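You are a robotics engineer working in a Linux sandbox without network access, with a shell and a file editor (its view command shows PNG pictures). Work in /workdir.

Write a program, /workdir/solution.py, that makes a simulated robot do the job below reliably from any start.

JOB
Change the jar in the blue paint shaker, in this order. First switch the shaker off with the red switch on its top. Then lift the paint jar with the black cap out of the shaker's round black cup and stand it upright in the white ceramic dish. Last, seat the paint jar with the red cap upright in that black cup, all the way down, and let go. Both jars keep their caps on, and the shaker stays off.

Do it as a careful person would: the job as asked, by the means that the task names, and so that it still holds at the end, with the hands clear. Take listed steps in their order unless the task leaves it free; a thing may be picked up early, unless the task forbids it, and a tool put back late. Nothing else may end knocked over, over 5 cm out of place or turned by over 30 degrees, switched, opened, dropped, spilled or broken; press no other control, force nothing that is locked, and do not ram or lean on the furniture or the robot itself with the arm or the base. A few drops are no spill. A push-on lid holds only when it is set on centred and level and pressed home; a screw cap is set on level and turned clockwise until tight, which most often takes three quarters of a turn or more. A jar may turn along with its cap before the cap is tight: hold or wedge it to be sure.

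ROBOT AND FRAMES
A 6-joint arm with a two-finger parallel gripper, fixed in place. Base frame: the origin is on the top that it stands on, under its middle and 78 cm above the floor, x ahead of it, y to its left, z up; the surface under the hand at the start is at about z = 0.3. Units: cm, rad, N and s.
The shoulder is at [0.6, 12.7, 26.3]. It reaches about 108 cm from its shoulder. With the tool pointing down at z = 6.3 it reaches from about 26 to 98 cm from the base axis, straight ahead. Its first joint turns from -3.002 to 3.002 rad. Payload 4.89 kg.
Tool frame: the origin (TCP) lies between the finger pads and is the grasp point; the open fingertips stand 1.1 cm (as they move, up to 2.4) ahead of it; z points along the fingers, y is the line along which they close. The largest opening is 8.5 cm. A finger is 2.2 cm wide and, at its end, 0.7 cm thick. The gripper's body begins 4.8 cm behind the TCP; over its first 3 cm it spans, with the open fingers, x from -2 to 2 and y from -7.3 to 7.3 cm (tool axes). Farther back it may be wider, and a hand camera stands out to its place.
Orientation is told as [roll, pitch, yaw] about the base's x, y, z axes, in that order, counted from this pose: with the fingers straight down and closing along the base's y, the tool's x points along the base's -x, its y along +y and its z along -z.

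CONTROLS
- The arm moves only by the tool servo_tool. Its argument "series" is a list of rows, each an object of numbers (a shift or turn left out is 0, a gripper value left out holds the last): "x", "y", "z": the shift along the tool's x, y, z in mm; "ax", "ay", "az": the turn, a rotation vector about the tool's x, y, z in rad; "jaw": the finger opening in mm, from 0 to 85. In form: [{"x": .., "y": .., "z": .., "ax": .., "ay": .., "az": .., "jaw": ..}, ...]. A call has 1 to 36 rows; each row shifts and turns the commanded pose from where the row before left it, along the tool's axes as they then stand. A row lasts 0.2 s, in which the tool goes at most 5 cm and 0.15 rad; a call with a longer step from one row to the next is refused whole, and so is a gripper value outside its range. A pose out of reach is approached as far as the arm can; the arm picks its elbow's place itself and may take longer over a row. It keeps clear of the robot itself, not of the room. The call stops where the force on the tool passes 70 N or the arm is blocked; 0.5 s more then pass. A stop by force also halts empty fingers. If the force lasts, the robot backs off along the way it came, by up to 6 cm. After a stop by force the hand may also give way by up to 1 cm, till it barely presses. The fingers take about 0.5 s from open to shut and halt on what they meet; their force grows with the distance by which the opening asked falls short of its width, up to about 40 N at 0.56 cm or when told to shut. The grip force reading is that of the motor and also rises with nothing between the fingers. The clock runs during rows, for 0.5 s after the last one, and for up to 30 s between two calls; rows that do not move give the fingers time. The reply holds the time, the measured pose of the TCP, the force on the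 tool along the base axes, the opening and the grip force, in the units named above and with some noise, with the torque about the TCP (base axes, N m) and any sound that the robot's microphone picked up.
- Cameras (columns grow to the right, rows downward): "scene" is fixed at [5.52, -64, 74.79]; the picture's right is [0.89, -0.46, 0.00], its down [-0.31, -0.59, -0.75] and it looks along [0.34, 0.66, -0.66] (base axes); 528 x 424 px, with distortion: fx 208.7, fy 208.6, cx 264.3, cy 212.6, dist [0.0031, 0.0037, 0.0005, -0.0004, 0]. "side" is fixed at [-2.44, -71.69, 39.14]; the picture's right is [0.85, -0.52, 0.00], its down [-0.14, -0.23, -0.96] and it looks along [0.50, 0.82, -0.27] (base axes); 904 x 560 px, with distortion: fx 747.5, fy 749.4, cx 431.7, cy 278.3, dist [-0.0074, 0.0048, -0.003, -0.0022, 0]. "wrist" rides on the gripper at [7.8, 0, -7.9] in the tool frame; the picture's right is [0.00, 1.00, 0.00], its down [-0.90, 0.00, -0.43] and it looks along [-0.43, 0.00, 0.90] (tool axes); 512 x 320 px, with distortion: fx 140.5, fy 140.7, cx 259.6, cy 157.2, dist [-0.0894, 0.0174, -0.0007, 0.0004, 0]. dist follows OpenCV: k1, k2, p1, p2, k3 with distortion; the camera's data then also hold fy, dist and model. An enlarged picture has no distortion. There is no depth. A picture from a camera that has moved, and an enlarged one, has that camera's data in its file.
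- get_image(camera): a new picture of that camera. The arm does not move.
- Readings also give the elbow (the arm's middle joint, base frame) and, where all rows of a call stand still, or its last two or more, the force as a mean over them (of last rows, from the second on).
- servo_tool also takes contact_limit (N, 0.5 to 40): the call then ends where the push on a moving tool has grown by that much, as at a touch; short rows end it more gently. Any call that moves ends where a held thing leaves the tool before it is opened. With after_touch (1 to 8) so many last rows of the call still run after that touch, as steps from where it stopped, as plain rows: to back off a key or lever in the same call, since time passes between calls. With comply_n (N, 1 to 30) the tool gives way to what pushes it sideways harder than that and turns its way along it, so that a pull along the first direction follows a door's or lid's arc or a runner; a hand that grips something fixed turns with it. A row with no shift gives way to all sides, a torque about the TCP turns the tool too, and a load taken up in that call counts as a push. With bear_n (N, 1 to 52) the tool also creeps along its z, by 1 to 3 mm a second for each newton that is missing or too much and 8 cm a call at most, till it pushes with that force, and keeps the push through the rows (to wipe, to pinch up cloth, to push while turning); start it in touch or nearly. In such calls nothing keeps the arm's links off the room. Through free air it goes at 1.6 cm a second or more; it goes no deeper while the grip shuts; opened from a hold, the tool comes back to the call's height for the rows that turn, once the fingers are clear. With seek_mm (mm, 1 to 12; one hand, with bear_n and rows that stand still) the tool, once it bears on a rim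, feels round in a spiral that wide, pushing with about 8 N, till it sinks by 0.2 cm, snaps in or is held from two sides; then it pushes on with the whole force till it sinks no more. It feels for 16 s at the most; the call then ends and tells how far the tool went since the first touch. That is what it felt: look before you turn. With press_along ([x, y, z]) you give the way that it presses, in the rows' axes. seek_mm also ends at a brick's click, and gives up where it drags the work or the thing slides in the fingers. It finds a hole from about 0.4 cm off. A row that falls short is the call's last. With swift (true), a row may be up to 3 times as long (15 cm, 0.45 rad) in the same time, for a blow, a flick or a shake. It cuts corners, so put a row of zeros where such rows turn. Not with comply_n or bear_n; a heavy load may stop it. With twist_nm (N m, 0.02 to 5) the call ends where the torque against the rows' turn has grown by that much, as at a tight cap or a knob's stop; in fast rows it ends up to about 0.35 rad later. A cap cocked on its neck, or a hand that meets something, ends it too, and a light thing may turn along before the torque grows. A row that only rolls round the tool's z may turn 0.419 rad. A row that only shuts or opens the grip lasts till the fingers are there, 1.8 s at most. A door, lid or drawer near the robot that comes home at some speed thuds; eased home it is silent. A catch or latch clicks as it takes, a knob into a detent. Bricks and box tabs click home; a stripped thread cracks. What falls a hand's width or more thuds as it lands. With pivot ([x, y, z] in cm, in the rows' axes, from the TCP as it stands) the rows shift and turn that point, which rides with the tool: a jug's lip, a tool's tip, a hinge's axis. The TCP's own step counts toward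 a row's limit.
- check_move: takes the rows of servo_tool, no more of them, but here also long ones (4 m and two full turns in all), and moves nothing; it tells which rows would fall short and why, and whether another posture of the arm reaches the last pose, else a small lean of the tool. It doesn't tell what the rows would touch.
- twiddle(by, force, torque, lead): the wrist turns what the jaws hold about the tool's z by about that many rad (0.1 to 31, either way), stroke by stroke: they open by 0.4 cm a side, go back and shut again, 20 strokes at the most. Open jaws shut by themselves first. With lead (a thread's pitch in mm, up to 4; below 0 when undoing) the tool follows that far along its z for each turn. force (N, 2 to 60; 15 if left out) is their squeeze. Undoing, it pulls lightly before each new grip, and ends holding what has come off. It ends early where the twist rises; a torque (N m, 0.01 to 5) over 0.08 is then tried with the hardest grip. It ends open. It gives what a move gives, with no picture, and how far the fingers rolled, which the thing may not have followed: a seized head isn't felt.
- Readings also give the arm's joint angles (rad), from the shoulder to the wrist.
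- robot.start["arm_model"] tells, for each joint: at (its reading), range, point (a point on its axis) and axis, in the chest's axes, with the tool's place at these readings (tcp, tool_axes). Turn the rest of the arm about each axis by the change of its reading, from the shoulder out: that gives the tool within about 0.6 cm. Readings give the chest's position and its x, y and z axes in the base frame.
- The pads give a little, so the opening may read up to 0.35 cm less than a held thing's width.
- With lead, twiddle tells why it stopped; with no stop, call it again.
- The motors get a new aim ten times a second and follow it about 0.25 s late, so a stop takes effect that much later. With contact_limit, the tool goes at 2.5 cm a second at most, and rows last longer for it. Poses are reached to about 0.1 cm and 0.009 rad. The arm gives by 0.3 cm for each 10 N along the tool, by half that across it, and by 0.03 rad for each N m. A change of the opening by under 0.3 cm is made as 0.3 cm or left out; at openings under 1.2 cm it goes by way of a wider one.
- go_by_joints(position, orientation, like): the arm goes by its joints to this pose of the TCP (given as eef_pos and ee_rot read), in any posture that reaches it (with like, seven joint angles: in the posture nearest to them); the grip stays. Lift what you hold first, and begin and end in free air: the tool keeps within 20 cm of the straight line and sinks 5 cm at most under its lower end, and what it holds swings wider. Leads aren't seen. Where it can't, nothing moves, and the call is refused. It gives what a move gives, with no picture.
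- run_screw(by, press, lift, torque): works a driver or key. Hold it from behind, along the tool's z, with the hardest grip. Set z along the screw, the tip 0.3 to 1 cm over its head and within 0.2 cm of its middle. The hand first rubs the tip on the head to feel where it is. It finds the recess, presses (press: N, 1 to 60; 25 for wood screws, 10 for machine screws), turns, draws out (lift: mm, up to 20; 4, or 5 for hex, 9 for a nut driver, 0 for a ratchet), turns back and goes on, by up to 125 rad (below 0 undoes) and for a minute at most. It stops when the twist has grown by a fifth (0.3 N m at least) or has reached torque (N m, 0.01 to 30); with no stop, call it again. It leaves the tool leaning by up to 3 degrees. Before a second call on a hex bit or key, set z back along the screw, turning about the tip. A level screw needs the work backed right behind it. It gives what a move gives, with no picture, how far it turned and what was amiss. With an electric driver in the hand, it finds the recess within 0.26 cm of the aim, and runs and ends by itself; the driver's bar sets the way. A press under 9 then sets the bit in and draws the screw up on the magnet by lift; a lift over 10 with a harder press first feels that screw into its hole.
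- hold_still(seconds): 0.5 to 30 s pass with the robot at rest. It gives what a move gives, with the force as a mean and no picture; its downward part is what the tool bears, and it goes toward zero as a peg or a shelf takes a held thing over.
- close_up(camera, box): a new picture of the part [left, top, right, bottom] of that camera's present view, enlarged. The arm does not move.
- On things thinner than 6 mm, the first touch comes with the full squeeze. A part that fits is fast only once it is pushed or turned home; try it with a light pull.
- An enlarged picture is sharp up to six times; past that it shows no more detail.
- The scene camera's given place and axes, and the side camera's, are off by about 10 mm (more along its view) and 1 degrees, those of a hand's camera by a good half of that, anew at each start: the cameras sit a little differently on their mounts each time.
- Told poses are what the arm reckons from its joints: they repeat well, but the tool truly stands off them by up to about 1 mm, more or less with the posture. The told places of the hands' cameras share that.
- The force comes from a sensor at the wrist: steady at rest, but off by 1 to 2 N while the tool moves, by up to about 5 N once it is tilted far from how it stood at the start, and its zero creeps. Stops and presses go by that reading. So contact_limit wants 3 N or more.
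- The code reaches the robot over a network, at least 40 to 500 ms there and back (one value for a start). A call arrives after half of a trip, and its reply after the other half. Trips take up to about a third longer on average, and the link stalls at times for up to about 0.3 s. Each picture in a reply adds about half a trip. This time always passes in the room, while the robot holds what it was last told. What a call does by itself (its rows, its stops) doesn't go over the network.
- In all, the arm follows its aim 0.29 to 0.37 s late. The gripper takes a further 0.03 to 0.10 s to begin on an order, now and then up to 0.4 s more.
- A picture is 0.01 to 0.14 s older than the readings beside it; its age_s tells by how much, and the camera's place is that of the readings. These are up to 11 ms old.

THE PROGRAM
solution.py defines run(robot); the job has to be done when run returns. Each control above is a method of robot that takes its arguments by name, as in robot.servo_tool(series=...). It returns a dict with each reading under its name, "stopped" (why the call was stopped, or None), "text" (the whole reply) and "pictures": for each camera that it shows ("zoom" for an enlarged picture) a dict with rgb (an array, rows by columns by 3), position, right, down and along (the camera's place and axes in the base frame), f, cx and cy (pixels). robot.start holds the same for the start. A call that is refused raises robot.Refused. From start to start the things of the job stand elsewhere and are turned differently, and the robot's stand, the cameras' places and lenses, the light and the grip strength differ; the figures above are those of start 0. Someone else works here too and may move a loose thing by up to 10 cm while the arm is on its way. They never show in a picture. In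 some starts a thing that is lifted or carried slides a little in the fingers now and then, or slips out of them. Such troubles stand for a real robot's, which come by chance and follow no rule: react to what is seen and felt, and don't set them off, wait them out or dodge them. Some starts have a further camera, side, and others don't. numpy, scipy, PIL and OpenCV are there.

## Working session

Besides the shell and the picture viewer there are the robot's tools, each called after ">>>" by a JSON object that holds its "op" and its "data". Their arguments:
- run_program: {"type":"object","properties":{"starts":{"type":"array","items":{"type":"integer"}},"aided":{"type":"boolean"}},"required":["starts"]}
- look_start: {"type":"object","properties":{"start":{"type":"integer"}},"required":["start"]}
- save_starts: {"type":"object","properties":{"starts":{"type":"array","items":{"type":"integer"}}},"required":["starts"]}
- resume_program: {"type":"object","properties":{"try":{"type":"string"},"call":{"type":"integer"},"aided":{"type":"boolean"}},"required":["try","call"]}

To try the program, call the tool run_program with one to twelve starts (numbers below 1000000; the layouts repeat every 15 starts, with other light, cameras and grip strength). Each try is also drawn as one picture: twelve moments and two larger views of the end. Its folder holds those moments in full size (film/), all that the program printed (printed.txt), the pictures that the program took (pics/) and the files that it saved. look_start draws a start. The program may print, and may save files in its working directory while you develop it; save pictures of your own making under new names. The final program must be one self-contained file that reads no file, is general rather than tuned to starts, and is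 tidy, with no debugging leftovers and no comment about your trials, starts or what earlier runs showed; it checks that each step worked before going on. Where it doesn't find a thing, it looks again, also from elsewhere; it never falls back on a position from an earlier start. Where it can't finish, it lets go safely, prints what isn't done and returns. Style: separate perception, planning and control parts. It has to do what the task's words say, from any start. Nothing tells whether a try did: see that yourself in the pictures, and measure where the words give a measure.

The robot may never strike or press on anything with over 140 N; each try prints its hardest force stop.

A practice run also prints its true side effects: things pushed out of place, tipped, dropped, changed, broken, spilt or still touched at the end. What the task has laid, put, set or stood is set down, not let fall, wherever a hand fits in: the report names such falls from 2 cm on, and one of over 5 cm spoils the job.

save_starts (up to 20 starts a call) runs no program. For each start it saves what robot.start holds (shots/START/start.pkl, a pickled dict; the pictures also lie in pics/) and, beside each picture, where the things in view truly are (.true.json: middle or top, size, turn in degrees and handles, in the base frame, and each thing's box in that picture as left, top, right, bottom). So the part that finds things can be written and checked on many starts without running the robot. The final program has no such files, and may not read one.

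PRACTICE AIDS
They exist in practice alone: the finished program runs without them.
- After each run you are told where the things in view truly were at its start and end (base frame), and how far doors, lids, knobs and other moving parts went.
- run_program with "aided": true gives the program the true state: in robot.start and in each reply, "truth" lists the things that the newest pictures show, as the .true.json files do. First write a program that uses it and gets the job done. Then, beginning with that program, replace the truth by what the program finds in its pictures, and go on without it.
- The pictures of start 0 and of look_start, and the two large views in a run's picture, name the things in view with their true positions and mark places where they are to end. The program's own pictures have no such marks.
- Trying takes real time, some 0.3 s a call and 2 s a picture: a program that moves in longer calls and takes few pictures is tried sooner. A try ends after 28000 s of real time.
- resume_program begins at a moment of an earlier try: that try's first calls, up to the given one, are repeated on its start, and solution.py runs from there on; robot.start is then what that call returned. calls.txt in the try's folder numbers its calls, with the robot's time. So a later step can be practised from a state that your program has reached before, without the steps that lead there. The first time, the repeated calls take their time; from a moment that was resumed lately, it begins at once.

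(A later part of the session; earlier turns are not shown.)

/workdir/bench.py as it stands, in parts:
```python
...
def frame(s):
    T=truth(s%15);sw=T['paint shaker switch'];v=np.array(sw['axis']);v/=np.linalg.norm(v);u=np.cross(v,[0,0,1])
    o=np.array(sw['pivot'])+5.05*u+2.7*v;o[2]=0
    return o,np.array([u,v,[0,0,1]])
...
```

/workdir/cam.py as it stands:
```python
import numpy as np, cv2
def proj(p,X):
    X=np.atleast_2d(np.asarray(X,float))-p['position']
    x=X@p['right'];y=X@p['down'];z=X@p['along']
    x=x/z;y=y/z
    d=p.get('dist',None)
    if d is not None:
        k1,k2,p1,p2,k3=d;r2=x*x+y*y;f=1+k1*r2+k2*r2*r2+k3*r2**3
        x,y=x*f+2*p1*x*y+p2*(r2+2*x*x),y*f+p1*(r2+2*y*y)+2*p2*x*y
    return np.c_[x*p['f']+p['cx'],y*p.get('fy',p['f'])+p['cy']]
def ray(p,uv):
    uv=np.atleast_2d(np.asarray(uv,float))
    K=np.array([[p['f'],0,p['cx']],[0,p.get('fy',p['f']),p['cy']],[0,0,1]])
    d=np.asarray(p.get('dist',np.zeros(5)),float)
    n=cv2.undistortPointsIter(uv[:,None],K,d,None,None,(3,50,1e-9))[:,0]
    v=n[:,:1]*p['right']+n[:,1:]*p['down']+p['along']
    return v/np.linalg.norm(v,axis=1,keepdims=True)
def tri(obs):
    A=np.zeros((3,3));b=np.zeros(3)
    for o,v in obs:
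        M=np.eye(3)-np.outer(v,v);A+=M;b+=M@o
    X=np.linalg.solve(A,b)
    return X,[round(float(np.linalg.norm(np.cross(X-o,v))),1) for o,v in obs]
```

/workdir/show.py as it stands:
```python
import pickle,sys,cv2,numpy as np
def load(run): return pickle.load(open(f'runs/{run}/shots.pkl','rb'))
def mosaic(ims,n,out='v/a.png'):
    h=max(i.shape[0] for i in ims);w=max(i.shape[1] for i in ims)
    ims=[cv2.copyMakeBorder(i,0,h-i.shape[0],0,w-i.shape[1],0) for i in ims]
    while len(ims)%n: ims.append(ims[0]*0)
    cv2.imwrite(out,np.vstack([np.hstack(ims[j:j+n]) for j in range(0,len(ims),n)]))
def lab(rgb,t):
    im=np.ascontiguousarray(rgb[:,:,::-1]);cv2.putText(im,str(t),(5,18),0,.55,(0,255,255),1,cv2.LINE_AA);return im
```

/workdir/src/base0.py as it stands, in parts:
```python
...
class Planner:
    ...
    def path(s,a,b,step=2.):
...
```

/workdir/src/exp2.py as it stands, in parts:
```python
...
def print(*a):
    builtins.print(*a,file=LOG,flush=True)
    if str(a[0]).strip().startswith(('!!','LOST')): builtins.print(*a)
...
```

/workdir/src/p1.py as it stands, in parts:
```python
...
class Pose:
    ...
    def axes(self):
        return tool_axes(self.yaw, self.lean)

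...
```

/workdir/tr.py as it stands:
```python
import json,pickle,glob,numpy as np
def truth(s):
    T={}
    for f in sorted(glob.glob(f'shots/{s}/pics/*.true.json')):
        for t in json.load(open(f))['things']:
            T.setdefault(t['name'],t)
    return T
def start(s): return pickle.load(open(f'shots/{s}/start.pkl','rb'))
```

View /workdir/v/a.png

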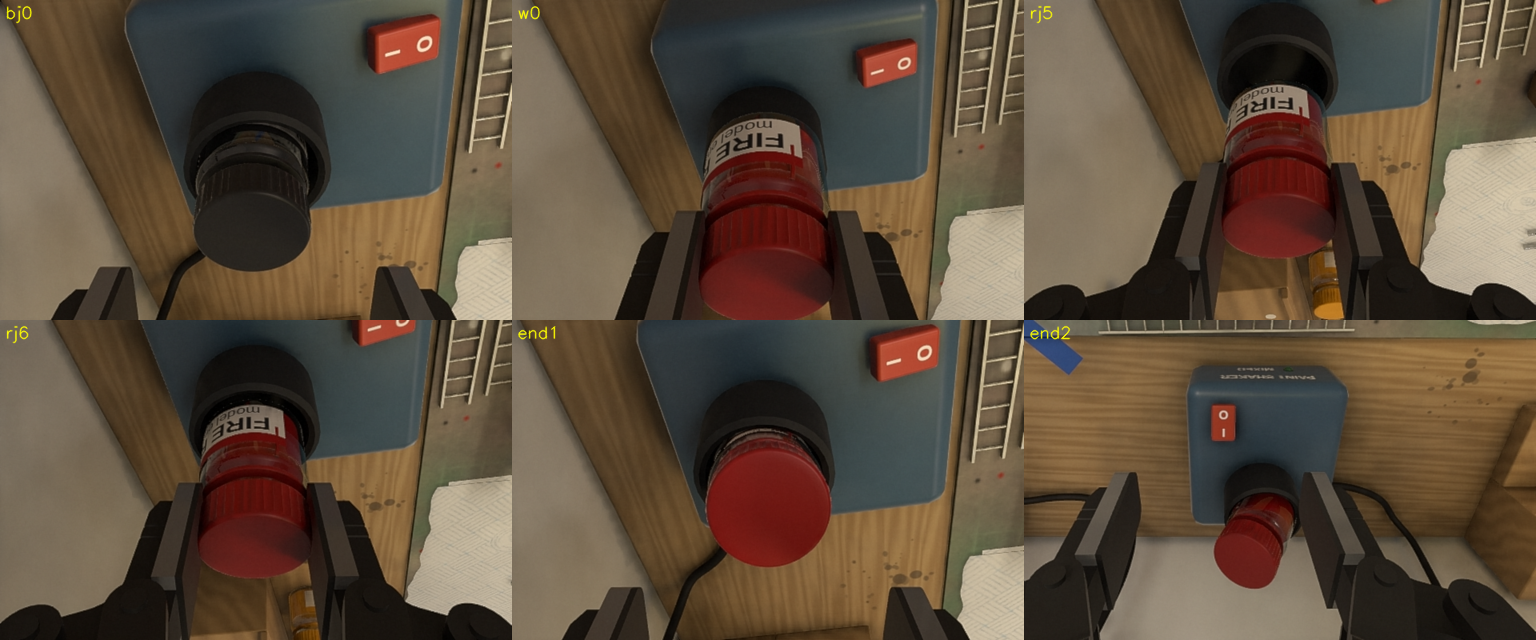

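```bash
cd /workdir; rm src/p1.py; cat > src/view.py <<'EOF'
import cv2
import numpy as np
from numpy.linalg import norm
from scipy.ndimage import map_coordinates
from scipy.optimize import least_squares, minimize
from scipy.spatial.transform import Rotation
UP=np.array([0,0,1.])
def unit(v):
    v = np.asarray(v, float)
    return v / norm(v, axis=-1, keepdims=True)

class View:
    """A picture with the geometry of its camera; mount is a correction in the camera's own axes."""

    def __init__(self, picture, mount=np.zeros(6)):
        self.rgb = np.ascontiguousarray(picture["rgb"])
        self.size = np.array(self.rgb.shape[1::-1])
        told = np.array([picture["right"], picture["down"], picture["along"]], float).T
        self.place = picture["position"] + told @ mount[:3]
        self.axes = told @ Rotation.from_rotvec(mount[3:]).as_matrix()
        self.focal = np.array([picture["f"], picture.get("fy", picture["f"])])
        self.middle = np.array([picture["cx"], picture["cy"]])
        self.dist = np.array(picture.get("dist", np.zeros(5)), float)

    def project(self, points):
        local = (points - self.place) @ self.axes
        x, y = np.moveaxis(local[..., :2] / np.maximum(local[..., 2:], 1e-3), -1, 0)
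        k1, k2, p1, p2, k3 = self.dist
        rr = np.minimum(x * x + y * y, 9.0)
        radial = 1 + rr * (k1 + rr * (k2 + rr * k3))
        bent = [x * radial + 2 * p1 * x * y + p2 * (rr + 2 * x * x), y * radial + p1 * (rr + 2 * y * y) + 2 * p2 * x * y]
        return np.stack(bent, -1) * self.focal + self.middle

    def sees(self, points, margin=0.0):
        pixels = self.project(points)
        return ((pixels >= margin) & (pixels <= self.size - 1 - margin)).all(-1)

    def rays(self, pixels):
        bent = ((np.asarray(pixels, float) - self.middle) / self.focal).reshape(-1, 1, 2)
        flat = cv2.undistortPointsIter(bent, np.eye(3), self.dist, None, None, (3, 40, 1e-8))[:, 0]
        return unit(np.c_[flat, np.ones(len(flat))] @ self.axes.T)

    def on_level(self, pixels, z):
        rays = self.rays(pixels)
        return self.place + rays * ((z - self.place[2]) / np.minimum(rays[:, 2], -1e-3))[:, None]

    def sample(self, image, points):
        """The image's values where a two-dimensional array of points falls."""
        pixels = np.clip(self.project(points), -9, 9999).astype(np.float32)
        return cv2.remap(image, pixels, None, cv2.INTER_LINEAR)

def level_grid(middle, half, pitch):
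    """A square of points in the level plane through middle."""
    ticks = np.arange(-half, half + pitch / 2, pitch)
    x, y = np.meshgrid(ticks, ticks)
    return np.stack([x, y, 0 * x], -1) + middle
EOF
cat > ds.py <<'EOF'
import pickle,numpy as np,glob
RUNS={0:'007_start0',7:'007_start7',**{s:f'008_start{s}' for s in (1,2,3,5,6,8,9,10,11,12,13,14)}}
def data(s): return {x['tag']:x for x in pickle.load(open(f'runs/{RUNS[s]}/shots.pkl','rb'))}
def tru(x,n): 
    for t in x['truth']:
        if t['name']==n: return t
EOF
cat > t_cal.py <<'EOF'
import sys,time;sys.path.insert(0,'src')
from view import *
from ds import *
from show import *
D=data(1);G=np.array(D['cal0']['read']['eef_pos'])*[1,1,0]+[0,0,.3]
ims=[]
for k in ('cal','calz'):
  for i in range(4):
    v=View(D[f'{k}{i}']['pic']);ims.append(lab(v.sample(v.rgb,level_grid(G,19,.1)),k+str(i)))
mosaic(ims,4)
print({k:v for k,v in D['cal0']['pic'].items() if k!='rgb'});print({k:v for k,v in D['calz0']['pic'].items() if k!='rgb'},D['calz0']['box'])
EOF
python t_cal.py
```

```text
{'position': array([ 49.76, -10.01,  31.95]), 'right': array([ 0.9125,  0.4091, -0.0021]), 'down': array([ 0.3704, -0.8239,  0.4291]), 'along': array([ 0.1739, -0.3922, -0.9032]), 'f': 140.5, 'cx': 259.6, 'cy': 157.2, 'fy': 140.7, 'dist': array([-0.0894,  0.0174, -0.0007,  0.0004,  0.    ]), 'model': 'radial', 'age_s': 0.015}
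{'position': array([ 49.76, -10.02,  31.95]), 'right': array([ 0.9124,  0.4094, -0.002 ]), 'down': array([ 0.3706, -0.8238,  0.4291]), 'along': array([ 0.174 , -0.3922, -0.9032]), 'f': 252.2, 'cx': 255.5, 'cy': 219.3, 'age_s': 0.045} [132, 48, 388, 208]
```

View /workdir/v/a.png

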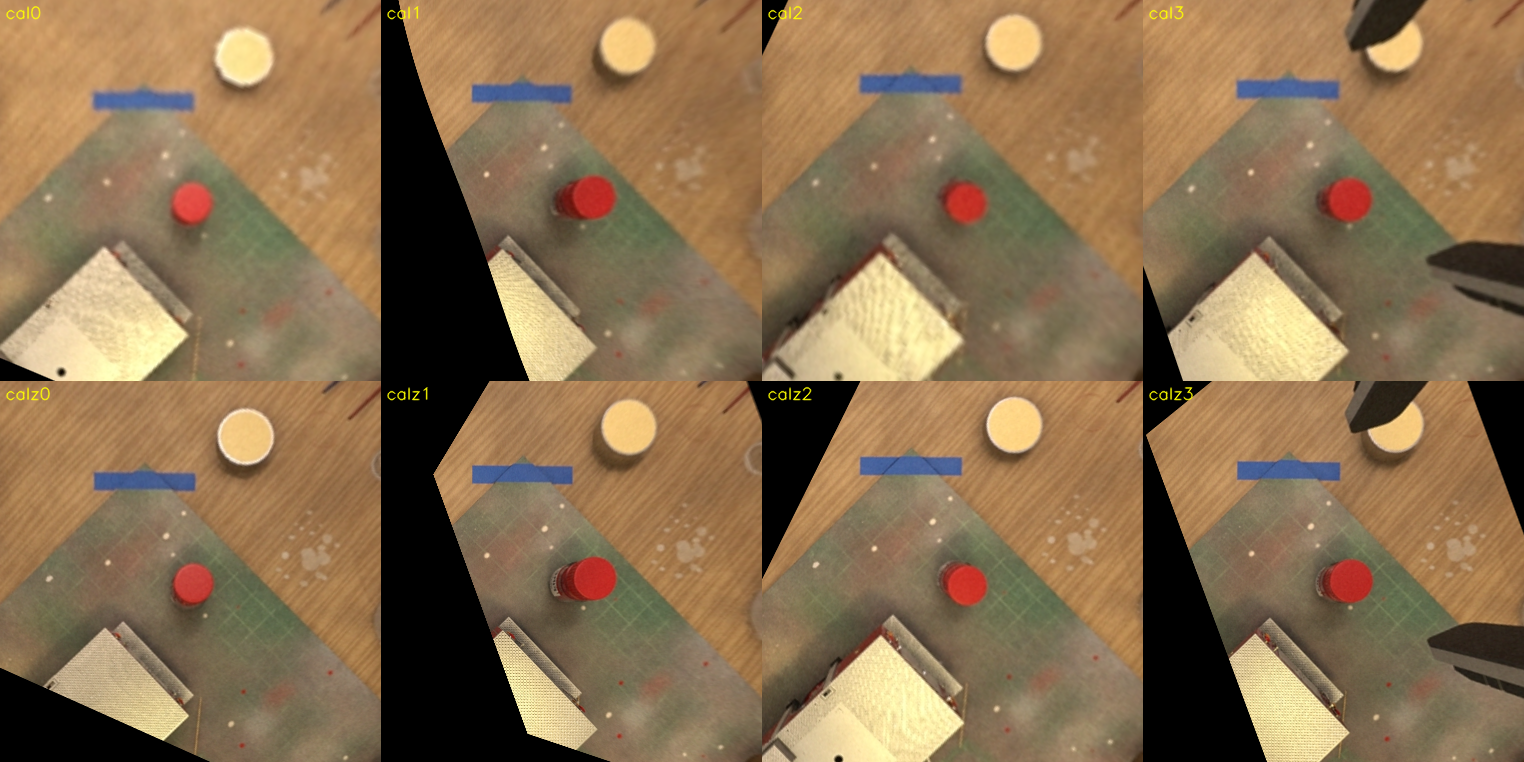

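```bash
cd /workdir; cat > src/cal.py <<'EOF'
from view import *
from itertools import combinations
def texture(view, grid):
    """The fine pattern that a view shows on a grid of points, evened out for light."""
    grey = np.log(view.sample(view.rgb, grid).astype(np.float32).mean(2) + 12)
    band = cv2.GaussianBlur(grey, (0, 0), 1.2) - cv2.GaussianBlur(grey, (0, 0), 8)
    return (128 + 120 * np.tanh(5 * band)).astype(np.uint8)


def tracked_pixels(first, second, grid):
    """Pixels in two views that show the same specks of the level on which the grid lies."""
    a, b = texture(first, grid), texture(second, grid)
    shared = (first.sees(grid, 15) & second.sees(grid, 15)).astype(np.uint8)
    corners = cv2.goodFeaturesToTrack(a, 250, 0.03, 10, mask=shared, blockSize=7)
    if corners is None:
        return np.zeros((2, 0, 2))
    flow = lambda p, q, at: cv2.calcOpticalFlowPyrLK(p, q, at, None, winSize=(21, 21), maxLevel=4)[0]
    found = flow(a, b, corners)
    good = norm(flow(b, a, found) - corners, axis=2)[:, 0] < 0.5
    place = lambda at: grid[0, 0] + np.c_[at[good, 0] * (grid[0, 1, 0] - grid[0, 0, 0]), np.zeros(good.sum())]
    return first.project(place(corners)), second.project(place(found))


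def calibrate_mount(pictures, spot, rounds=3, plane=0):
    """How the wrist camera sits off its told place, from views of one spot; and the rays' miss in cm."""
    grid, mount = level_grid(spot, 18, 0.07), np.zeros(6)
    for _ in range(rounds):
        views = [View(p, mount) for p in pictures]
        tracks = []
        for i, j in combinations(range(len(views)), 2):
            a, b = tracked_pixels(views[i], views[j], grid)
            if len(a):
                tracks.append((i, j, views[i].rays(a) @ views[i].axes, views[j].rays(b) @ views[j].axes))

        def misses(m):
            now = [View(p, m) for p in pictures]
            return np.concatenate([unit(np.cross(a @ now[i].axes.T, b @ now[j].axes.T)) @ (now[i].place - now[j].place)
                                   for i, j, a, b in tracks] + [m / [30, 30, 30, 0.6, 0.6, 0.6]])

        fit = least_squares(misses, mount, loss="cauchy", f_scale=0.03, x_scale=[1, 1, 1, 0.03, 0.03, 0.03])
        mount = fit.x
    return mount, np.median(abs(fit.fun)), len(fit.fun)
EOF
cat > t_cal.py <<'EOF'
import sys,time;sys.path.insert(0,'src')
from cal import *
from ds import *
np.set_printoptions(precision=2,suppress=True,linewidth=150)
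M={}
for s in RUNS:
    D=data(s);G=np.array(D['cal0']['read']['eef_pos'])*[1,1,0]+[0,0,.3]
    t=time.time();m,e,n=calibrate_mount([D[f'calz{i}']['pic'] for i in range(4)],G);t=time.time()-t
    m2,e2,n2=calibrate_mount([D[f'cal{i}']['pic'] for i in range(4)],G)
    print(s,m[:3],np.degrees(m[3:]),round(e,3),n,round(t,1),'|',(m2-m)[:3],np.degrees((m2-m)[3:]),round(e2,3),n2);M[s]=m
pickle.dump(M,open('mounts.pkl','wb'))
EOF
python t_cal.py
```

```text
0 [ 0.19  0.81 -0.13] [-0.4  -0.51  0.29] 0.011 618 3.3 | [ 0.01  0.02 -0.02] [-0.11  0.13 -0.  ] 0.02 463
7 [ 0.22 -0.08 -0.78] [-0.07  0.53 -0.03] 0.013 439 2.3 | [-0.04 -0.03  0.02] [-0.2   0.24  0.02] 0.025 305
1 [0.58 0.32 1.13] [-0.51 -0.01  0.36] 0.021 457 2.1 | [-0.03 -0.04  0.03] [-0.22  0.23 -0.01] 0.038 369
2 [-0.44 -0.74 -0.9 ] [0.2  0.82 0.13] 0.027 244 2.4 | [ 0.17 -0.06  0.02] [-0.16 -0.15 -0.05] 0.035 178
3 [-0.15 -0.08  0.41] [ 0.03 -0.22  0.09] 0.014 389 2.1 | [ 0.02  0.03 -0.04] [-0.13  0.09  0.07] 0.034 366
5 [-0.17 -0.01 -0.68] [-0.21  0.54 -0.32] 0.015 380 2.1 | [-0.03 -0.07 -0.05] [-0.28  0.24 -0.07] 0.033 227
6 [ 0.68  0.34 -0.45] [0.33 0.65 0.57] 0.012 402 2.4 | [-0.04 -0.04  0.01] [-0.21  0.22  0.02] 0.031 322
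8 [ 0.14 -0.3   0.14] [-0.02 -0.38 -0.06] 0.011 361 2.1 | [-0.05  0.01 -0.03] [-0.13  0.27 -0.18] 0.029 318
9 [ 0.05 -0.36  0.26] [0.02 0.55 0.04] 0.011 299 2.4 | [-0.01  0.06  0.06] [-0.05  0.18 -0.06] 0.023 270
10 [ 0.65 -0.59  0.49] [-0.57 -0.65  0.07] 0.03 262 2.4 | [-0.06  0.11 -0.07] [-0.1   0.21 -0.11] 0.051 192
11 [ 0.04 -0.07  0.81] [-0.52 -0.36  0.27] 0.015 376 2.5 | [-0.01 -0.02 -0.01] [-0.15  0.2  -0.02] 0.042 368
12 [0.54 0.45 0.36] [-0.39  0.48 -0.  ] 0.013 532 2.3 | [-0.06 -0.01 -0.  ] [-0.16  0.26 -0.02] 0.028 389
13 [-0.27 -0.02 -0.24] [ 0.48 -0.32 -0.29] 0.013 248 2.3 | [0.01 0.02 0.05] [-0.13  0.1   0.02] 0.033 261
14 [ 0.45 -0.07 -0.43] [0.02 0.63 0.56] 0.029 222 2.4 | [0.09 0.01 0.05] [-0.15 -0.02 -0.  ] 0.044 222
```

```bash
cd /workdir; cat > t_px.py <<'EOF'
import sys,time;sys.path.insert(0,'src')
from cal import *
from ds import *
np.set_printoptions(precision=2,suppress=True,linewidth=150)
def shift(pa,pb):
    a,b=View(pa),View(pb)
    h,w=b.rgb.shape[:2];uv=np.stack(np.meshgrid(np.arange(w),np.arange(h)),-1).astype(float)
    X=(b.place+30*b.rays(uv)).reshape(h,w,3);a.place=b.place
    A=a.sample(a.rgb.mean(2).astype(np.float32),X);k=b.focal[0]/a.focal[0]
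    B=cv2.GaussianBlur(b.rgb.mean(2).astype(np.float32),(0,0),k*.6)
    W=np.eye(2,3,dtype=np.float32)
    _,W=cv2.findTransformECC(B[20:-20,20:-20],A[20:-20,20:-20],W,cv2.MOTION_TRANSLATION,(3,50,1e-6))
    return W[:,2]/k,round(k,2)
for s in (0,1,2,6,9):
    D=data(s)
    print(s,[shift(D[f'cal{i}']['pic'],D[f'calz{i}']['pic']) for i in (0,3)],shift(D['sh1']['pic'],D['sw_on']['pic']),shift(D['sh2']['pic'],D['sw_off']['pic']))
EOF
python t_px.py
```

```text
0 [(array([-0.39, -0.35]), np.float64(1.79)), (array([-0.4 , -0.31]), np.float64(1.81))] (array([-0.31, -0.45]), np.float64(2.57)) (array([-0.3 , -0.13]), np.float64(2.61))
1 [(array([-0.41, -0.37]), np.float64(1.8)), (array([-0.39, -0.37]), np.float64(1.81))] (array([-0.08, -0.13]), np.float64(2.57)) (array([-0.36, -0.3 ]), np.float64(2.57))
2 [(array([-0.35, -0.32]), np.float64(1.79)), (array([-0.42, -0.34]), np.float64(1.81))] (array([ 0.02, -0.28]), np.float64(2.57)) (array([-0.15, -0.21]), np.float64(2.57))
6 [(array([-0.4 , -0.38]), np.float64(1.79)), (array([-0.38, -0.34]), np.float64(1.81))] (array([-0.29, -0.31]), np.float64(2.61)) (array([-0.15, -0.25]), np.float64(2.61))
9 [(array([-0.4 , -0.38]), np.float64(1.79)), (array([-0.41, -0.35]), np.float64(1.81))] (array([-0.23, -0.37]), np.float64(2.56)) (array([-0.19, -0.34]), np.float64(2.61))
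```

```bash
cd /workdir; sed -i 's/self.middle = np.array(\[picture\["cx"\], picture\["cy"\]\])/self.middle = np.array([picture["cx"], picture["cy"]]) - 0.5/' src/view.py; python t_cal.py | cut -c1-120; cat > t1.py <<'EOF'
import sys,time;sys.path.insert(0,'src')
from cal import *
from ds import *
from show import *
M=pickle.load(open('mounts.pkl','rb'))
def ring(c,r,n=360):
    t=np.linspace(0,2*np.pi,n,endpoint=False);return np.array(c)+r*np.c_[np.cos(t),np.sin(t),0*t]
def big(v,X,half=110,k=3,curves=(),g=1.):
    c=v.project(np.array(X,float));A=np.array([[k,0,k*(half-c[0])],[0,k,k*(half-c[1])]])
    im=cv2.warpAffine((255*(v.rgb[:,:,::-1]/255.)**g).astype(np.uint8),A,(2*half*k,2*half*k),flags=cv2.INTER_CUBIC)
    for C in curves:
        for p in v.project(C)[::5]@A[:,:2].T+A[:,2]: cv2.circle(im,tuple(np.round(p).astype(int)),1,(0,255,255),-1)
    return im
if __name__=='__main__':
    s=0;D=data(s);ims=[]
    x=D['bj0'];v=View(x['pic'],M[s]);j=np.array(tru(x,'black paint jar')['centre']);w=np.array(tru(x,'shaker well')['top'])
    ims.append(big(v,j+UP,120,2,[ring(j+2.2*UP,1.65),ring(w+2*UP,2.35)],.6))
    x=D['rj5'];v=View(x['pic'],M[s]);j=np.array(tru(x,'red paint jar')['centre'])
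    ims.append(big(v,w+3.3*UP,120,2,[ring(j+2.2*UP,1.65),ring(w+2*UP,2.35),ring(j-2.2*UP,1.75)],.6))
    x=D['r1'];v=View(x['pic'],M[s]);j=np.array(tru(x,'red paint jar')['centre'])
    ims.append(big(v,j,120,2,[ring(j+2.2*UP,1.65),ring(j-2.2*UP,1.75)],.6))
    mosaic(ims,3)
EOF
python t1.py
```

```text
0 [ 0.19  0.78 -0.15] [-0.33 -0.62  0.28] 0.01 614 2.9 | [ 0.01  0.02 -0.01] [-0.03  0.04 -0.  ] 0.02 466
7 [ 0.22 -0.1  -0.79] [ 0.01  0.42 -0.04] 0.013 443 2.4 | [-0.03 -0.02  0.03] [-0.08  0.12  0.01] 0.021 304
1 [0.57 0.27 1.12] [-0.48 -0.1   0.35] 0.021 440 2.4 | [-0.02 -0.02  0.04] [-0.1   0.13  0.  ] 0.037 361
2 [-0.44 -0.76 -0.9 ] [0.27 0.7  0.13] 0.025 247 2.8 | [ 0.05 -0.02  0.04] [-0.08 -0.03 -0.08] 0.035 176
3 [-0.15 -0.1   0.4 ] [ 0.11 -0.32  0.09] 0.013 394 2.5 | [ 0.03  0.01 -0.04] [-0.06 -0.01  0.08] 0.028 358
5 [-0.18 -0.04 -0.7 ] [-0.13  0.44 -0.34] 0.015 382 2.5 | [-0.04 -0.08 -0.03] [-0.21  0.16 -0.03] 0.03 245
6 [ 0.67  0.3  -0.47] [0.38 0.55 0.56] 0.012 411 2.6 | [-0.03 -0.04  0.01] [-0.13  0.11  0.01] 0.029 317
8 [ 0.14 -0.34  0.13] [ 0.04 -0.48 -0.07] 0.012 372 2.8 | [-0.06 -0.01 -0.04] [-0.07  0.21 -0.18] 0.029 318
9 [ 0.04 -0.41  0.24] [0.06 0.45 0.03] 0.012 303 2.8 | [-0.03  0.07  0.07] [ 0.06  0.1  -0.04] 0.024 257
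10 [ 0.65 -0.62  0.47] [-0.51 -0.75  0.06] 0.03 270 2.6 | [-0.08  0.02 -0.05] [-0.12  0.17 -0.02] 0.042 201
11 [ 0.04 -0.1   0.8 ] [-0.44 -0.47  0.26] 0.015 373 2.5 | [-0.02 -0.02 -0.02] [-0.07  0.12 -0.03] 0.041 369
12 [0.53 0.42 0.35] [-0.31  0.37 -0.01] 0.013 537 2.5 | [-0.04  0.01  0.02] [-0.05  0.13 -0.02] 0.026 396
13 [-0.28 -0.04 -0.24] [ 0.56 -0.42 -0.29] 0.013 244 2.7 | [0.02 0.02 0.04] [-0.04  0.01  0.02] 0.033 258
14 [ 0.47 -0.11 -0.44] [0.09 0.49 0.56] 0.027 209 2.8 | [0.03 0.05 0.08] [-0.01  0.    0.03] 0.045 226
```

View /workdir/v/a.png

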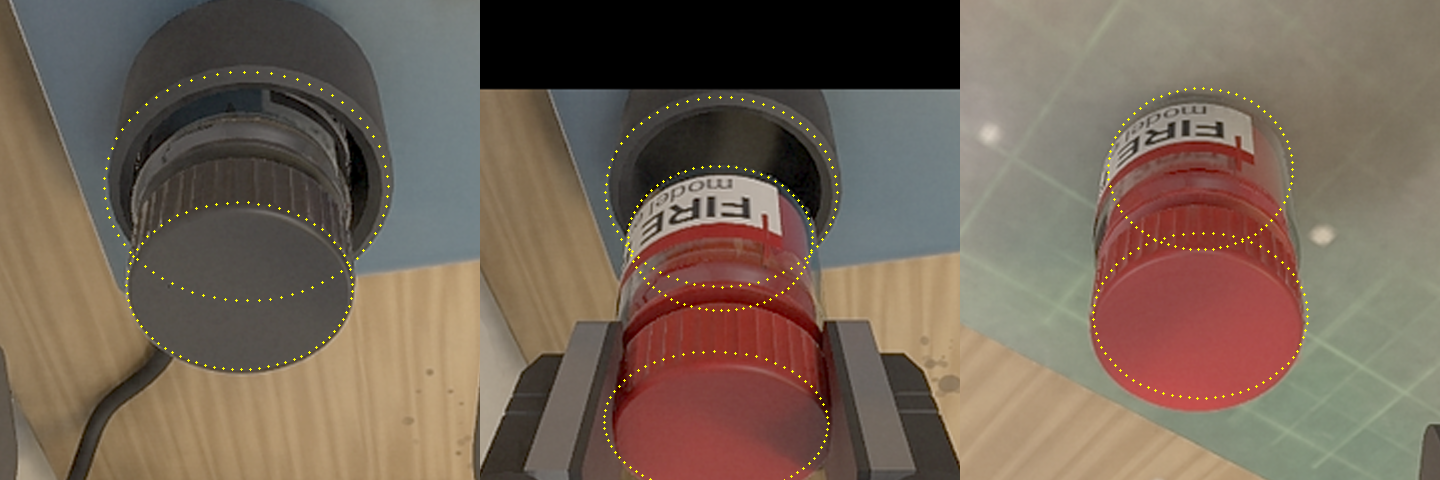

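```bash
cd /workdir; cat > src/edge.py <<'EOF'
from cal import *
def ring(radius, start=0.0, end=2 * np.pi, count=72):
    """Points of a level arc about the origin."""
    turn = np.linspace(start, end, count, endpoint=False) + (end - start) / count / 2
    return radius * np.stack([np.cos(turn), np.sin(turn), 0 * turn], -1)

class Edges:
    """Tells how well outlines follow the colour steps in a view."""

    def __init__(self, view, blur=1.2, knee=0.12):
        self.view, self.reach, self.knee = view, 1.2 * blur, knee
        self.image = np.log(cv2.GaussianBlur(view.rgb.astype(np.float32), (0, 0), blur) + 12)

    def steps(self, outlines):
        pixels = np.clip(self.view.project(outlines), -99, 9999)
        along = np.gradient(pixels, axis=-2)
        across = self.reach * along[..., ::-1] * [1, -1] / (norm(along, axis=-1, keepdims=True) + 1e-9)
        a, b = (cv2.remap(self.image, (pixels + side * across).astype(np.float32), None, cv2.INTER_LINEAR,
                          borderMode=cv2.BORDER_REPLICATE) for side in (1, -1))
        step = norm(a - b, axis=-1)
        return step / (step + self.knee) * ((pixels > 0) & (pixels < self.view.size - 1)).all(-1)

    def score(self, outlines):
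        return self.steps(outlines).mean(-1)

def climb(score, guess, span, first=9, rounds=7):
    """The best parameters within span of a guess, by ever finer grids; score takes rows of them."""
    best, span, count = np.array(guess, float), np.array(span, float), first
    for _ in range(rounds):
        ticks = np.linspace(-1, 1, count)
        rows = best + span * np.stack(np.meshgrid(*[ticks] * len(best)), -1).reshape(-1, len(best))
        values = np.concatenate([score(part) for part in np.array_split(rows, len(rows) // 4000 + 1)])
        best, span, count = rows[np.argmax(values)], span * 2.2 / (count - 1), 5
    return best, values.max()
EOF
cat > t2.py <<'EOF'
from t1 import *
from edge import *
np.set_printoptions(precision=2,suppress=True,linewidth=170)
def fit(x,s,c,r):
    v=View(x['pic'],M[s]);E=Edges(v)
    b,sc=climb(lambda p:E.score(p[:,None,:3]+ring(r)),c,[.4,.4,.5],11)
    return np.r_[b-c,sc]
for tag,n,dz,r in (('bj0','black paint jar',2.2,1.62),('sh2','black paint jar',2.2,1.62),('r1','red paint jar',2.2,1.62),('end1','red paint jar',2.2,1.62),('rj5','red paint jar',2.2,1.62),('rj5','shaker well',2,2.35),('d2','thinner dish',None,5)):
    R=[]
    for s in RUNS:
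        x=data(s).get(tag)
        if x is None or (s==9 and tag=='end1'):continue
        t=tru(x,n);c=np.array(t.get('centre',t.get('top')));c=c+dz*UP if dz else np.r_[c[:2],2.5]
        e=fit(x,s,c,r);a=x['pic']['right'];f=np.cross(a,UP)
        R.append([e[:3]@a,e[:3]@f,e[2],e[3]])
    R=np.array(R);print(tag,n,'mean',R.mean(0),'sd',R.std(0));print(R.T)
EOF
python t2.py
```

```text
bj0 black paint jar mean [0.03 0.07 0.26 0.79] sd [0.11 0.13 0.06 0.02]
[[ 0.02 -0.07  0.14 -0.09  0.05 -0.03 -0.08  0.05 -0.19  0.21  0.14  0.14  0.08  0.04]
 [-0.16  0.07  0.21  0.32 -0.07  0.07  0.03  0.04 -0.1   0.18  0.13  0.15 -0.08  0.14]
 [ 0.26  0.18  0.26  0.3   0.26  0.34  0.31  0.26  0.26  0.15  0.18  0.36  0.32  0.24]
 [ 0.78  0.8   0.79  0.81  0.8   0.76  0.78  0.78  0.78  0.81  0.81  0.79  0.76  0.82]]
sh2 black paint jar mean [0.02 0.14 0.16 0.79] sd [0.12 0.19 0.14 0.06]
[[-0.1  -0.    0.22 -0.14 -0.11  0.08  0.04  0.11 -0.15  0.19  0.03  0.12 -0.16  0.08]
 [-0.03  0.42  0.21  0.43 -0.11  0.12  0.18  0.02  0.14  0.31  0.08 -0.02 -0.22  0.36]
 [ 0.22 -0.13  0.04  0.18  0.25  0.19  0.13  0.18  0.31  0.03  0.1   0.32  0.44  0.04]
 [ 0.84  0.68  0.73  0.76  0.85  0.83  0.8   0.83  0.85  0.78  0.72  0.84  0.82  0.69]]
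r1 red paint jar mean [-0.01  0.15  0.21  0.81] sd [0.1  0.1  0.06 0.01]
[[-0.06  0.03  0.04 -0.17 -0.18  0.07  0.13  0.   -0.06  0.15 -0.07  0.06 -0.09 -0.03]
 [ 0.15  0.14  0.09  0.36  0.12  0.01  0.13  0.01  0.23  0.27  0.11 -0.01  0.16  0.28]
 [ 0.16  0.15  0.17  0.24  0.22  0.25  0.19  0.18  0.3   0.07  0.2   0.29  0.26  0.18]
 [ 0.81  0.81  0.81  0.8   0.81  0.8   0.81  0.82  0.81  0.79  0.81  0.81  0.8   0.8 ]]
end1 red paint jar mean [0.04 0.08 0.25 0.8 ] sd [0.11 0.1  0.08 0.01]
[[ 0.12  0.01  0.14 -0.15  0.01 -0.04 -0.16  0.08  0.15  0.13  0.2   0.03  0.  ]
 [-0.04  0.1   0.19  0.18  0.03  0.14  0.07  0.1   0.15  0.05  0.06 -0.19  0.14]
 [ 0.21  0.14  0.3   0.38  0.16  0.32  0.27  0.22  0.13  0.18  0.38  0.35  0.24]
 [ 0.8   0.8   0.81  0.81  0.81  0.79  0.8   0.79  0.81  0.81  0.8   0.79  0.81]]
rj5 red paint jar mean [-0.    0.2   0.22  0.73] sd [0.11 0.18 0.11 0.03]
[[ 0.08 -0.05  0.14 -0.17 -0.01 -0.13 -0.11 -0.   -0.15  0.23  0.12  0.05 -0.01 -0.  ]
 [-0.    0.41  0.29  0.43  0.08  0.4   0.1   0.33 -0.22  0.04  0.12  0.25  0.31  0.28]
 [ 0.18  0.01  0.27  0.31  0.24  0.12  0.31  0.08  0.41  0.18  0.18  0.34  0.18  0.26]
 [ 0.71  0.77  0.71  0.77  0.71  0.7   0.74  0.7   0.7   0.77  0.72  0.73  0.7   0.78]]
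rj5 shaker well mean [ 0.01  0.16 -0.02  0.72] sd [0.13 0.25 0.22 0.02]
[[ 0.08 -0.04  0.18 -0.17 -0.03 -0.07 -0.16  0.08 -0.17  0.21  0.07  0.2  -0.06  0.  ]
 [ 0.55  0.09  0.09  0.35 -0.13  0.19  0.16  0.78 -0.2   0.11  0.07  0.09 -0.09  0.15]
 [-0.61  0.02  0.12  0.08  0.21 -0.05 -0.14 -0.34  0.12 -0.07 -0.04  0.21  0.07  0.15]
 [ 0.71  0.7   0.7   0.74  0.72  0.73  0.72  0.73  0.72  0.76  0.74  0.72  0.72  0.74]]
d2 thinner dish mean [-0.07 -0.05  0.05  0.85] sd [0.07 0.1  0.05 0.01]
[[-0.08 -0.06 -0.04 -0.25 -0.13 -0.01  0.01 -0.1   0.06  0.01 -0.07 -0.08 -0.09 -0.12]
 [-0.02 -0.11 -0.07 -0.04  0.03 -0.22 -0.17 -0.12  0.05  0.12 -0.14 -0.12  0.05  0.02]
 [ 0.05  0.05  0.01  0.11  0.02  0.1   0.07 -0.04  0.08 -0.02  0.02  0.1   0.16  0.04]
 [ 0.87  0.86  0.86  0.85  0.86  0.85  0.85  0.85  0.85  0.85  0.87  0.85  0.84  0.85]]
```

```bash
cd /workdir; cat > t3.py <<'EOF'
from t1 import *
ims=[]
for s in (0,1,2,6,7,10,13,14):
    D=data(s)
    ims+= [lab(cv2.resize(D['s_w']['pic']['rgb'],(384,240),interpolation=cv2.INTER_AREA),f'{s} w'),lab(cv2.resize(D['s_s']['pic']['rgb'],(384,308),interpolation=cv2.INTER_AREA)[34:274],f'{s} s')]
mosaic(ims,4)
EOF
python t3.py
```

```text
(no output)
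```

View /workdir/v/a.png

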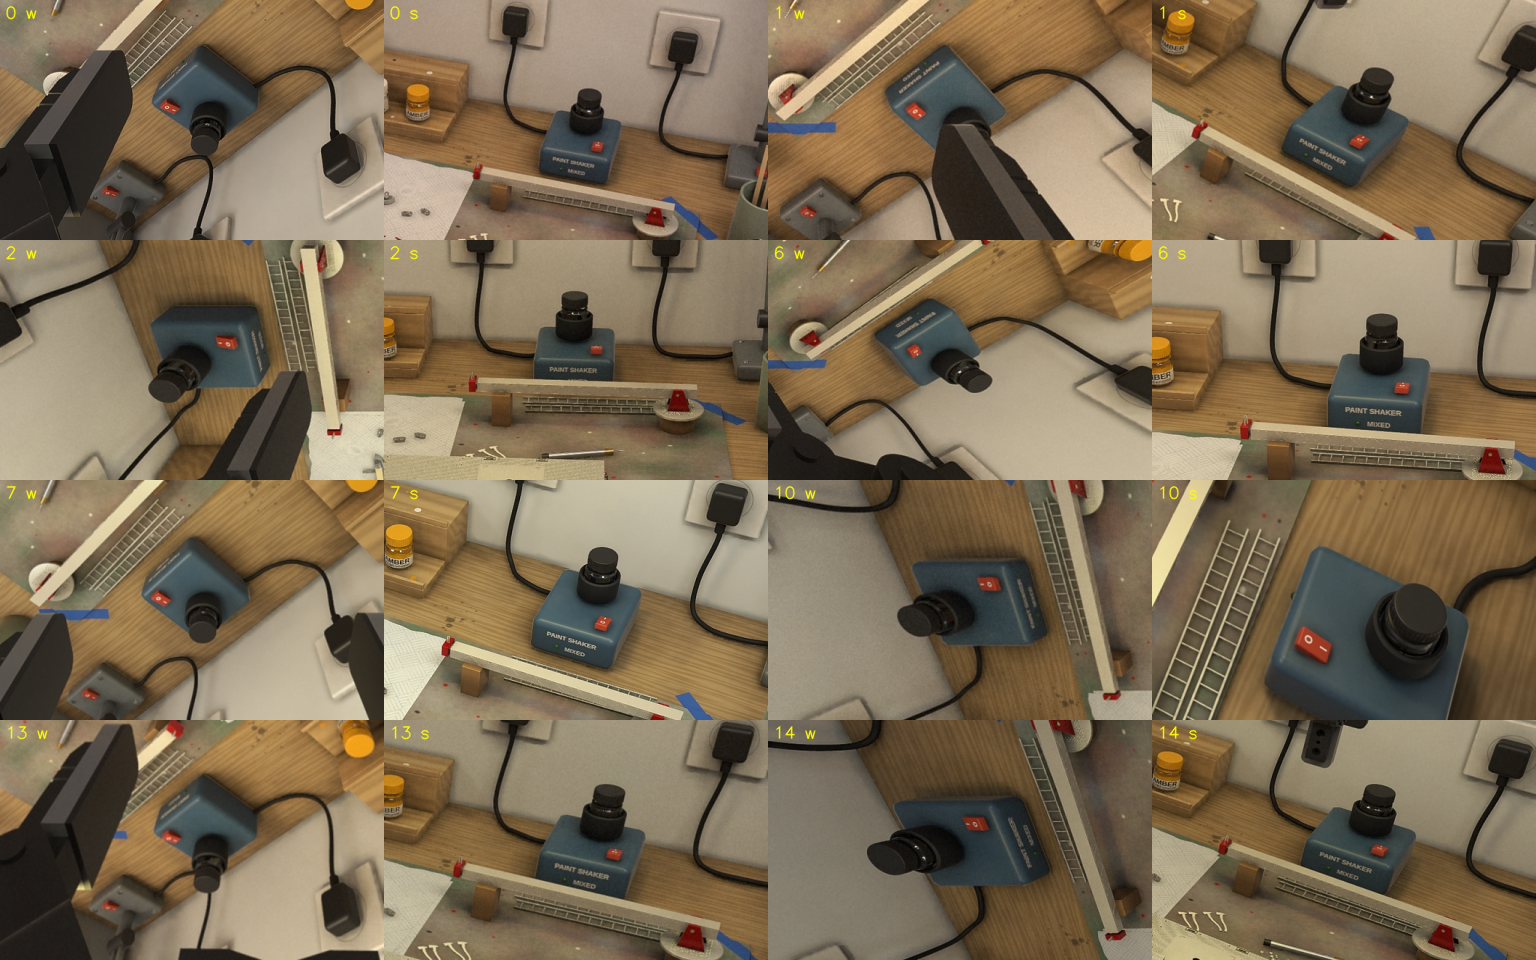

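```bash
cd /workdir; cat > t4.py <<'EOF'
from t1 import *
from bench import frame
np.set_printoptions(precision=2,suppress=True,linewidth=170)
def lc(c): c=np.log(np.array(c,float)+8);return [c[2]-c[0],c[2]-c[1],c[0]-c[1],np.exp(c.mean())-8]
def med(v,P): return np.median(v.sample(v.rgb,np.array(P)[None])[0],0)
import collections;S=collections.defaultdict(list)
for s in RUNS:
    D=data(s);o,R=frame(s)
    for tag in('s_w','s_s','sh1'):
        v=View(D[tag]['pic'],M[s] if tag!='s_s' else np.zeros(6))
        if tag!='s_s':
            S['top '+tag].append(lc(med(v,o+np.array([[-4,y,4.8] for y in np.linspace(0,3,9)])@R)))
        if tag=='sh1':
            S['switch'].append(lc(med(v,o+np.array([[-5,y,5.3] for y in np.linspace(-3.1,-2.3,9)])@R)))
            S['blackcap'].append(lc(med(v,o+ring([0,0,10.2],.7,9)@R)))
            S['cupside'].append(lc(med(v,o+np.array([[-2.3,y,6.4] for y in np.linspace(-1,1,9)])@R)))
    x=D['r1'];v=View(x['pic'],M[s]);S['redcap'].append(lc(med(v,ring(np.array(tru(x,'red paint jar')['centre'])+2.5*UP,1,19))))
    x=D['d2'];v=View(x['pic'],M[s]);c=np.array(tru(x,'thinner dish')['centre']);c[2]=1;S['dish'].append(lc(med(v,ring(c,3.5,19))));c[2]=0;S['wood'].append(lc(med(v,ring(c,8,19))))
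for k,a in S.items(): a=np.array(a);print(k,'B-R,B-G,R-G,lum',a.min(0),np.median(a,0),a.max(0))
ims=[]
def rect(u0,u1,w,z): 
    c=np.array([[u0,-w,z],[u1,-w,z],[u1,w,z],[u0,w,z],[u0,-w,z]]);return np.vstack([np.linspace(a,b,100) for a,b in zip(c,c[1:])])
for s,tag in((0,'sh1'),(0,'s_w'),(14,'s_w')):
    o,R=frame(s);v=View(data(s)[tag]['pic'],M[s])
    ims.append(big(v,o+[-2,0,4]@R,120,2,[o+rect(-7,4,5,0)@R,o+rect(-6.5,3.5,4.5,4.8)@R],.7))
mosaic(ims,3)
EOF
python t4.py
```

```text
top s_w B-R,B-G,R-G,lum [ 0.22  0.02 -0.29 44.35] [ 0.25  0.05 -0.21 74.97] [ 0.38  0.1  -0.18 83.19]
top sh1 B-R,B-G,R-G,lum [ 0.21  0.   -0.28 34.73] [ 0.28  0.07 -0.21 57.25] [ 0.41  0.16 -0.16 76.24]
switch B-R,B-G,R-G,lum [-1.43 -0.45  0.37 36.46] [-1.18 -0.33  0.84 63.29] [ -0.52  -0.15   0.98 109.42]
blackcap B-R,B-G,R-G,lum [-0.3  -0.2   0.   20.64] [-0.19 -0.12  0.08 35.59] [-0.08 -0.07  0.11 41.86]
cupside B-R,B-G,R-G,lum [-0.24 -0.17  0.03  8.33] [-0.12 -0.08  0.04 16.55] [-0.04  0.    0.08 23.29]
redcap B-R,B-G,R-G,lum [-1.32 -0.36  0.74 35.88] [-1.24 -0.09  1.14 50.26] [-1.1  -0.05  1.22 81.5 ]
dish B-R,B-G,R-G,lum [-0.34 -0.2   0.03 80.3 ] [ -0.25  -0.15   0.1  136.1 ] [ -0.14  -0.09   0.13 178.02]
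wood B-R,B-G,R-G,lum [-0.65 -0.39  0.13 76.9 ] [ -0.58  -0.36   0.23 104.72] [ -0.5   -0.29   0.28 129.55]
```

View /workdir/v/a.png

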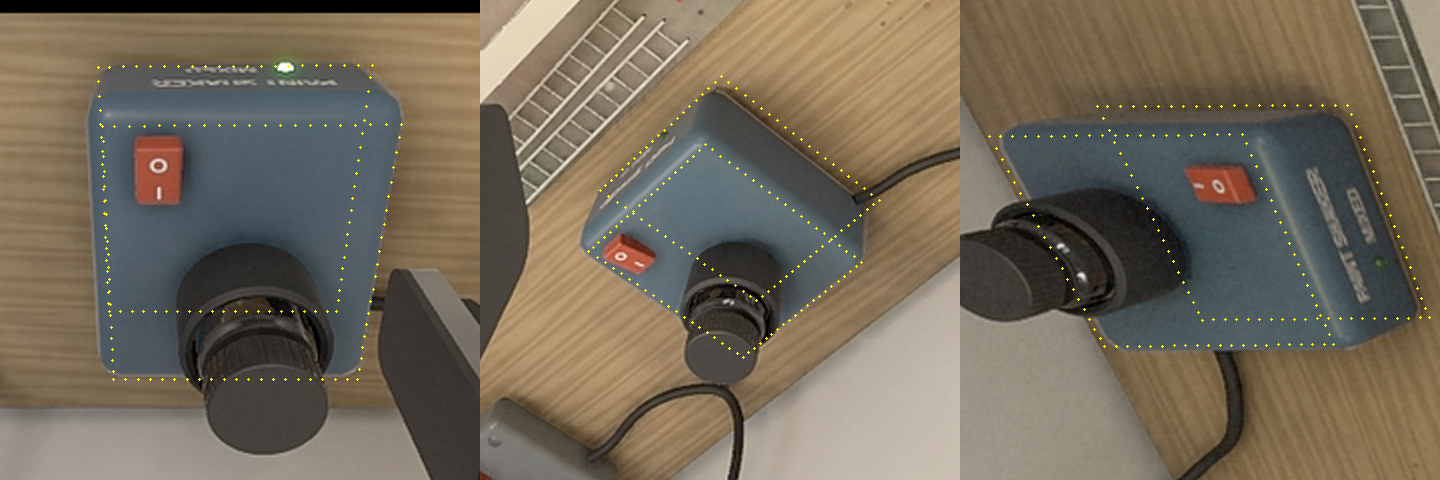

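```bash
cd /workdir; cat > src/find.py <<'EOF'
from edge import *
from scipy.ndimage import maximum_filter
def ramp(values, low, high):
    return np.clip((values - low) / (high - low), 0, 1)

class Tints:
    """For each pixel of a view, how much it looks like each of the job's colours."""

    def __init__(self, view):
        r, g, b = np.moveaxis(np.log(cv2.GaussianBlur(view.rgb.astype(np.float32), (0, 0), 0.7) + 8), -1, 0)
        self.teal = ramp(b - r, -0.05, 0.15) * ramp(b - g, 0.45, 0.3)
        self.red = ramp(r - g, 0.4, 0.7) * ramp(g - b, 0.85, 0.6)
        self.black = ramp(np.maximum(r, b) - np.percentile(r, 75), -0.55, -0.85)
        self.white = np.minimum(r, b)

def spots(view, image, z, radius, middle, half, count=4):
    """Places on a level where a disc of this radius stands out most in the image, with the contrast."""
    pitch = radius / 4
    grid = level_grid(np.r_[middle[:2], z], half, pitch)
    plan, seen = view.sample(image, grid), view.sees(grid).astype(np.float32)
    reach = norm(level_grid(0, 7, 1), axis=-1)
    total = lambda values, mask: cv2.filter2D(values, -1, (mask / mask.sum()).astype(np.float32), borderType=0)
    inner, outer = reach <= 3.6, (reach > 5) & (reach <= 7)
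    mean = lambda mask: total(plan * seen, mask) / (total(seen, mask) + 1e-3)
    contrast = (mean(inner) - mean(outer)) * (total(seen, inner) > 0.6)
    peaks = (contrast == maximum_filter(contrast, 9)) & (contrast > 0.1)
    order = np.argsort(-contrast[peaks])[:count]
    return list(zip(contrast[peaks][order], grid[peaks][order]))
EOF
cat > t5.py <<'EOF'
from t1 import *
from find import *
from bench import frame
from tr import start,truth
np.set_printoptions(precision=1,suppress=True,linewidth=170)
def rank(L,c,tol):
    for i,(sc,p) in enumerate(L):
        if norm(p[:2]-c[:2])<tol: return f'{i}:{sc:.2f}/{max([a for j,(a,_) in enumerate(L) if j!=i]+[0]):.2f}'
    return '   ---     '
for s in list(range(15))+list(range(60,75)):
    st=start(s);o,R=frame(s);T=truth(s);out=[]
    for cam in('wrist','scene','side'):
        v=View(st['pictures'][cam]);t=Tints(v)
        out.append(rank(spots(v,t.teal,4,5.5,np.zeros(3),110,6),o-1.6*R[0],9))
    if s in RUNS:
        x=data(s)['cal0'];v=View(x['pic']);t=Tints(v)
        out.append('| red '+rank(spots(v,t.red,5,1.65,v.place,60,6),np.array(T['red paint jar']['centre']),3))
        out.append('dish '+rank(spots(v,t.white,2,5,v.place,60,9),np.array(T['thinner dish']['centre']),4))
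    print(s,*out)
EOF
python t5.py
```

```text
0 0:0.77/0.32 2:0.56/0.59 0:0.32/0.16 | red 0:1.00/0.55 dish 5:0.57/0.74
1 0:0.58/0.16 2:0.53/0.62 1:0.61/0.61 | red 0:1.00/0.64 dish 0:0.61/0.53
2 0:0.70/0.46 5:0.33/0.65 0:0.75/0.66 | red 0:1.00/0.70 dish    ---     
3 0:0.87/0.56 0:0.66/0.59 1:0.54/0.61 | red 0:1.00/0.59 dish 1:0.54/0.60
4 0:0.63/0.15 0:0.86/0.66 0:0.69/0.68
5 0:0.77/0.35 0:0.65/0.56 0:0.66/0.51 | red 0:0.99/0.54 dish 1:0.68/0.74
6 0:0.63/0.16 1:0.49/0.62 1:0.39/0.60 | red 0:1.00/0.51 dish 4:0.58/0.74
7 0:0.71/0.30 0:0.72/0.57 1:0.59/0.78 | red 0:0.99/0.45 dish 4:0.55/0.86
8 0:0.75/0.00 0:0.67/0.63 0:0.70/0.53 | red 0:1.00/0.61 dish 1:0.56/0.59
9 0:0.74/0.37 2:0.34/0.56 0:0.70/0.64 | red 0:1.00/0.58 dish 0:0.69/0.52
10 0:0.64/0.30 2:0.59/0.61 0:0.71/0.60 | red 0:1.00/0.62 dish    ---     
11 0:0.83/0.56 1:0.66/0.68 0:0.83/0.51 | red 0:1.00/0.62 dish 0:0.62/0.56
12 0:0.70/0.31 2:0.58/0.67 0:0.73/0.67 | red 0:1.00/0.62 dish 1:0.58/0.73
13 0:0.79/0.38 0:0.59/0.56 0:0.67/0.59 | red 0:1.00/0.55 dish    ---     
14 0:0.71/0.44 3:0.50/0.82 0:0.81/0.65 | red 0:1.00/0.49 dish    ---     
60 0:0.69/0.28 0:0.58/0.58 1:0.45/0.57
61 0:0.63/0.27 1:0.50/0.61 0:0.68/0.62
62 0:0.66/0.35 0:0.59/0.29 0:0.75/0.65
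63 0:0.39/0.15 1:0.54/0.62    ---     
64 0:0.60/0.25 0:0.73/0.65 0:0.67/0.25
65 0:0.76/0.40 0:0.68/0.61 1:0.50/0.58
66 0:0.77/0.35 0:0.67/0.57 1:0.70/0.79
67 0:0.82/0.41 0:0.70/0.56 1:0.58/0.60
68 0:0.67/0.27 1:0.56/0.61 0:0.67/0.66
69 0:0.63/0.19 1:0.66/0.70 0:0.68/0.60
70 0:0.59/0.36 0:0.67/0.44 0:0.80/0.67
71 0:0.64/0.59 0:0.60/0.60 0:0.67/0.64
72 0:0.66/0.19 1:0.58/0.59 1:0.49/0.51
73 0:0.65/0.42 0:0.67/0.39 0:0.66/0.33
74 0:0.84/0.68 3:0.59/0.62 4:0.40/0.61
```

```bash
cd /workdir; cat > t6.py <<'EOF'
from t1 import *
from tr import start,truth
ims=[]
for s,tag in((0,'cal0'),(2,'cal0'),(13,'cal0'),(0,'d0'),(2,'d0'),(13,'d0'),(7,'d0z'),(10,'d0z'),(14,'d2')):
    x=data(s)[tag];v=View(x['pic']);im=lab(v.rgb,f'{s} {tag}');c=np.array(truth(s)['thinner dish']['centre'])
    cv2.circle(im,tuple(np.clip(v.project(c),-99,999).astype(int)),3,(255,0,255),-1);ims.append(im)
mosaic(ims,3)
EOF
python t6.py
```

```text
(no output)
```

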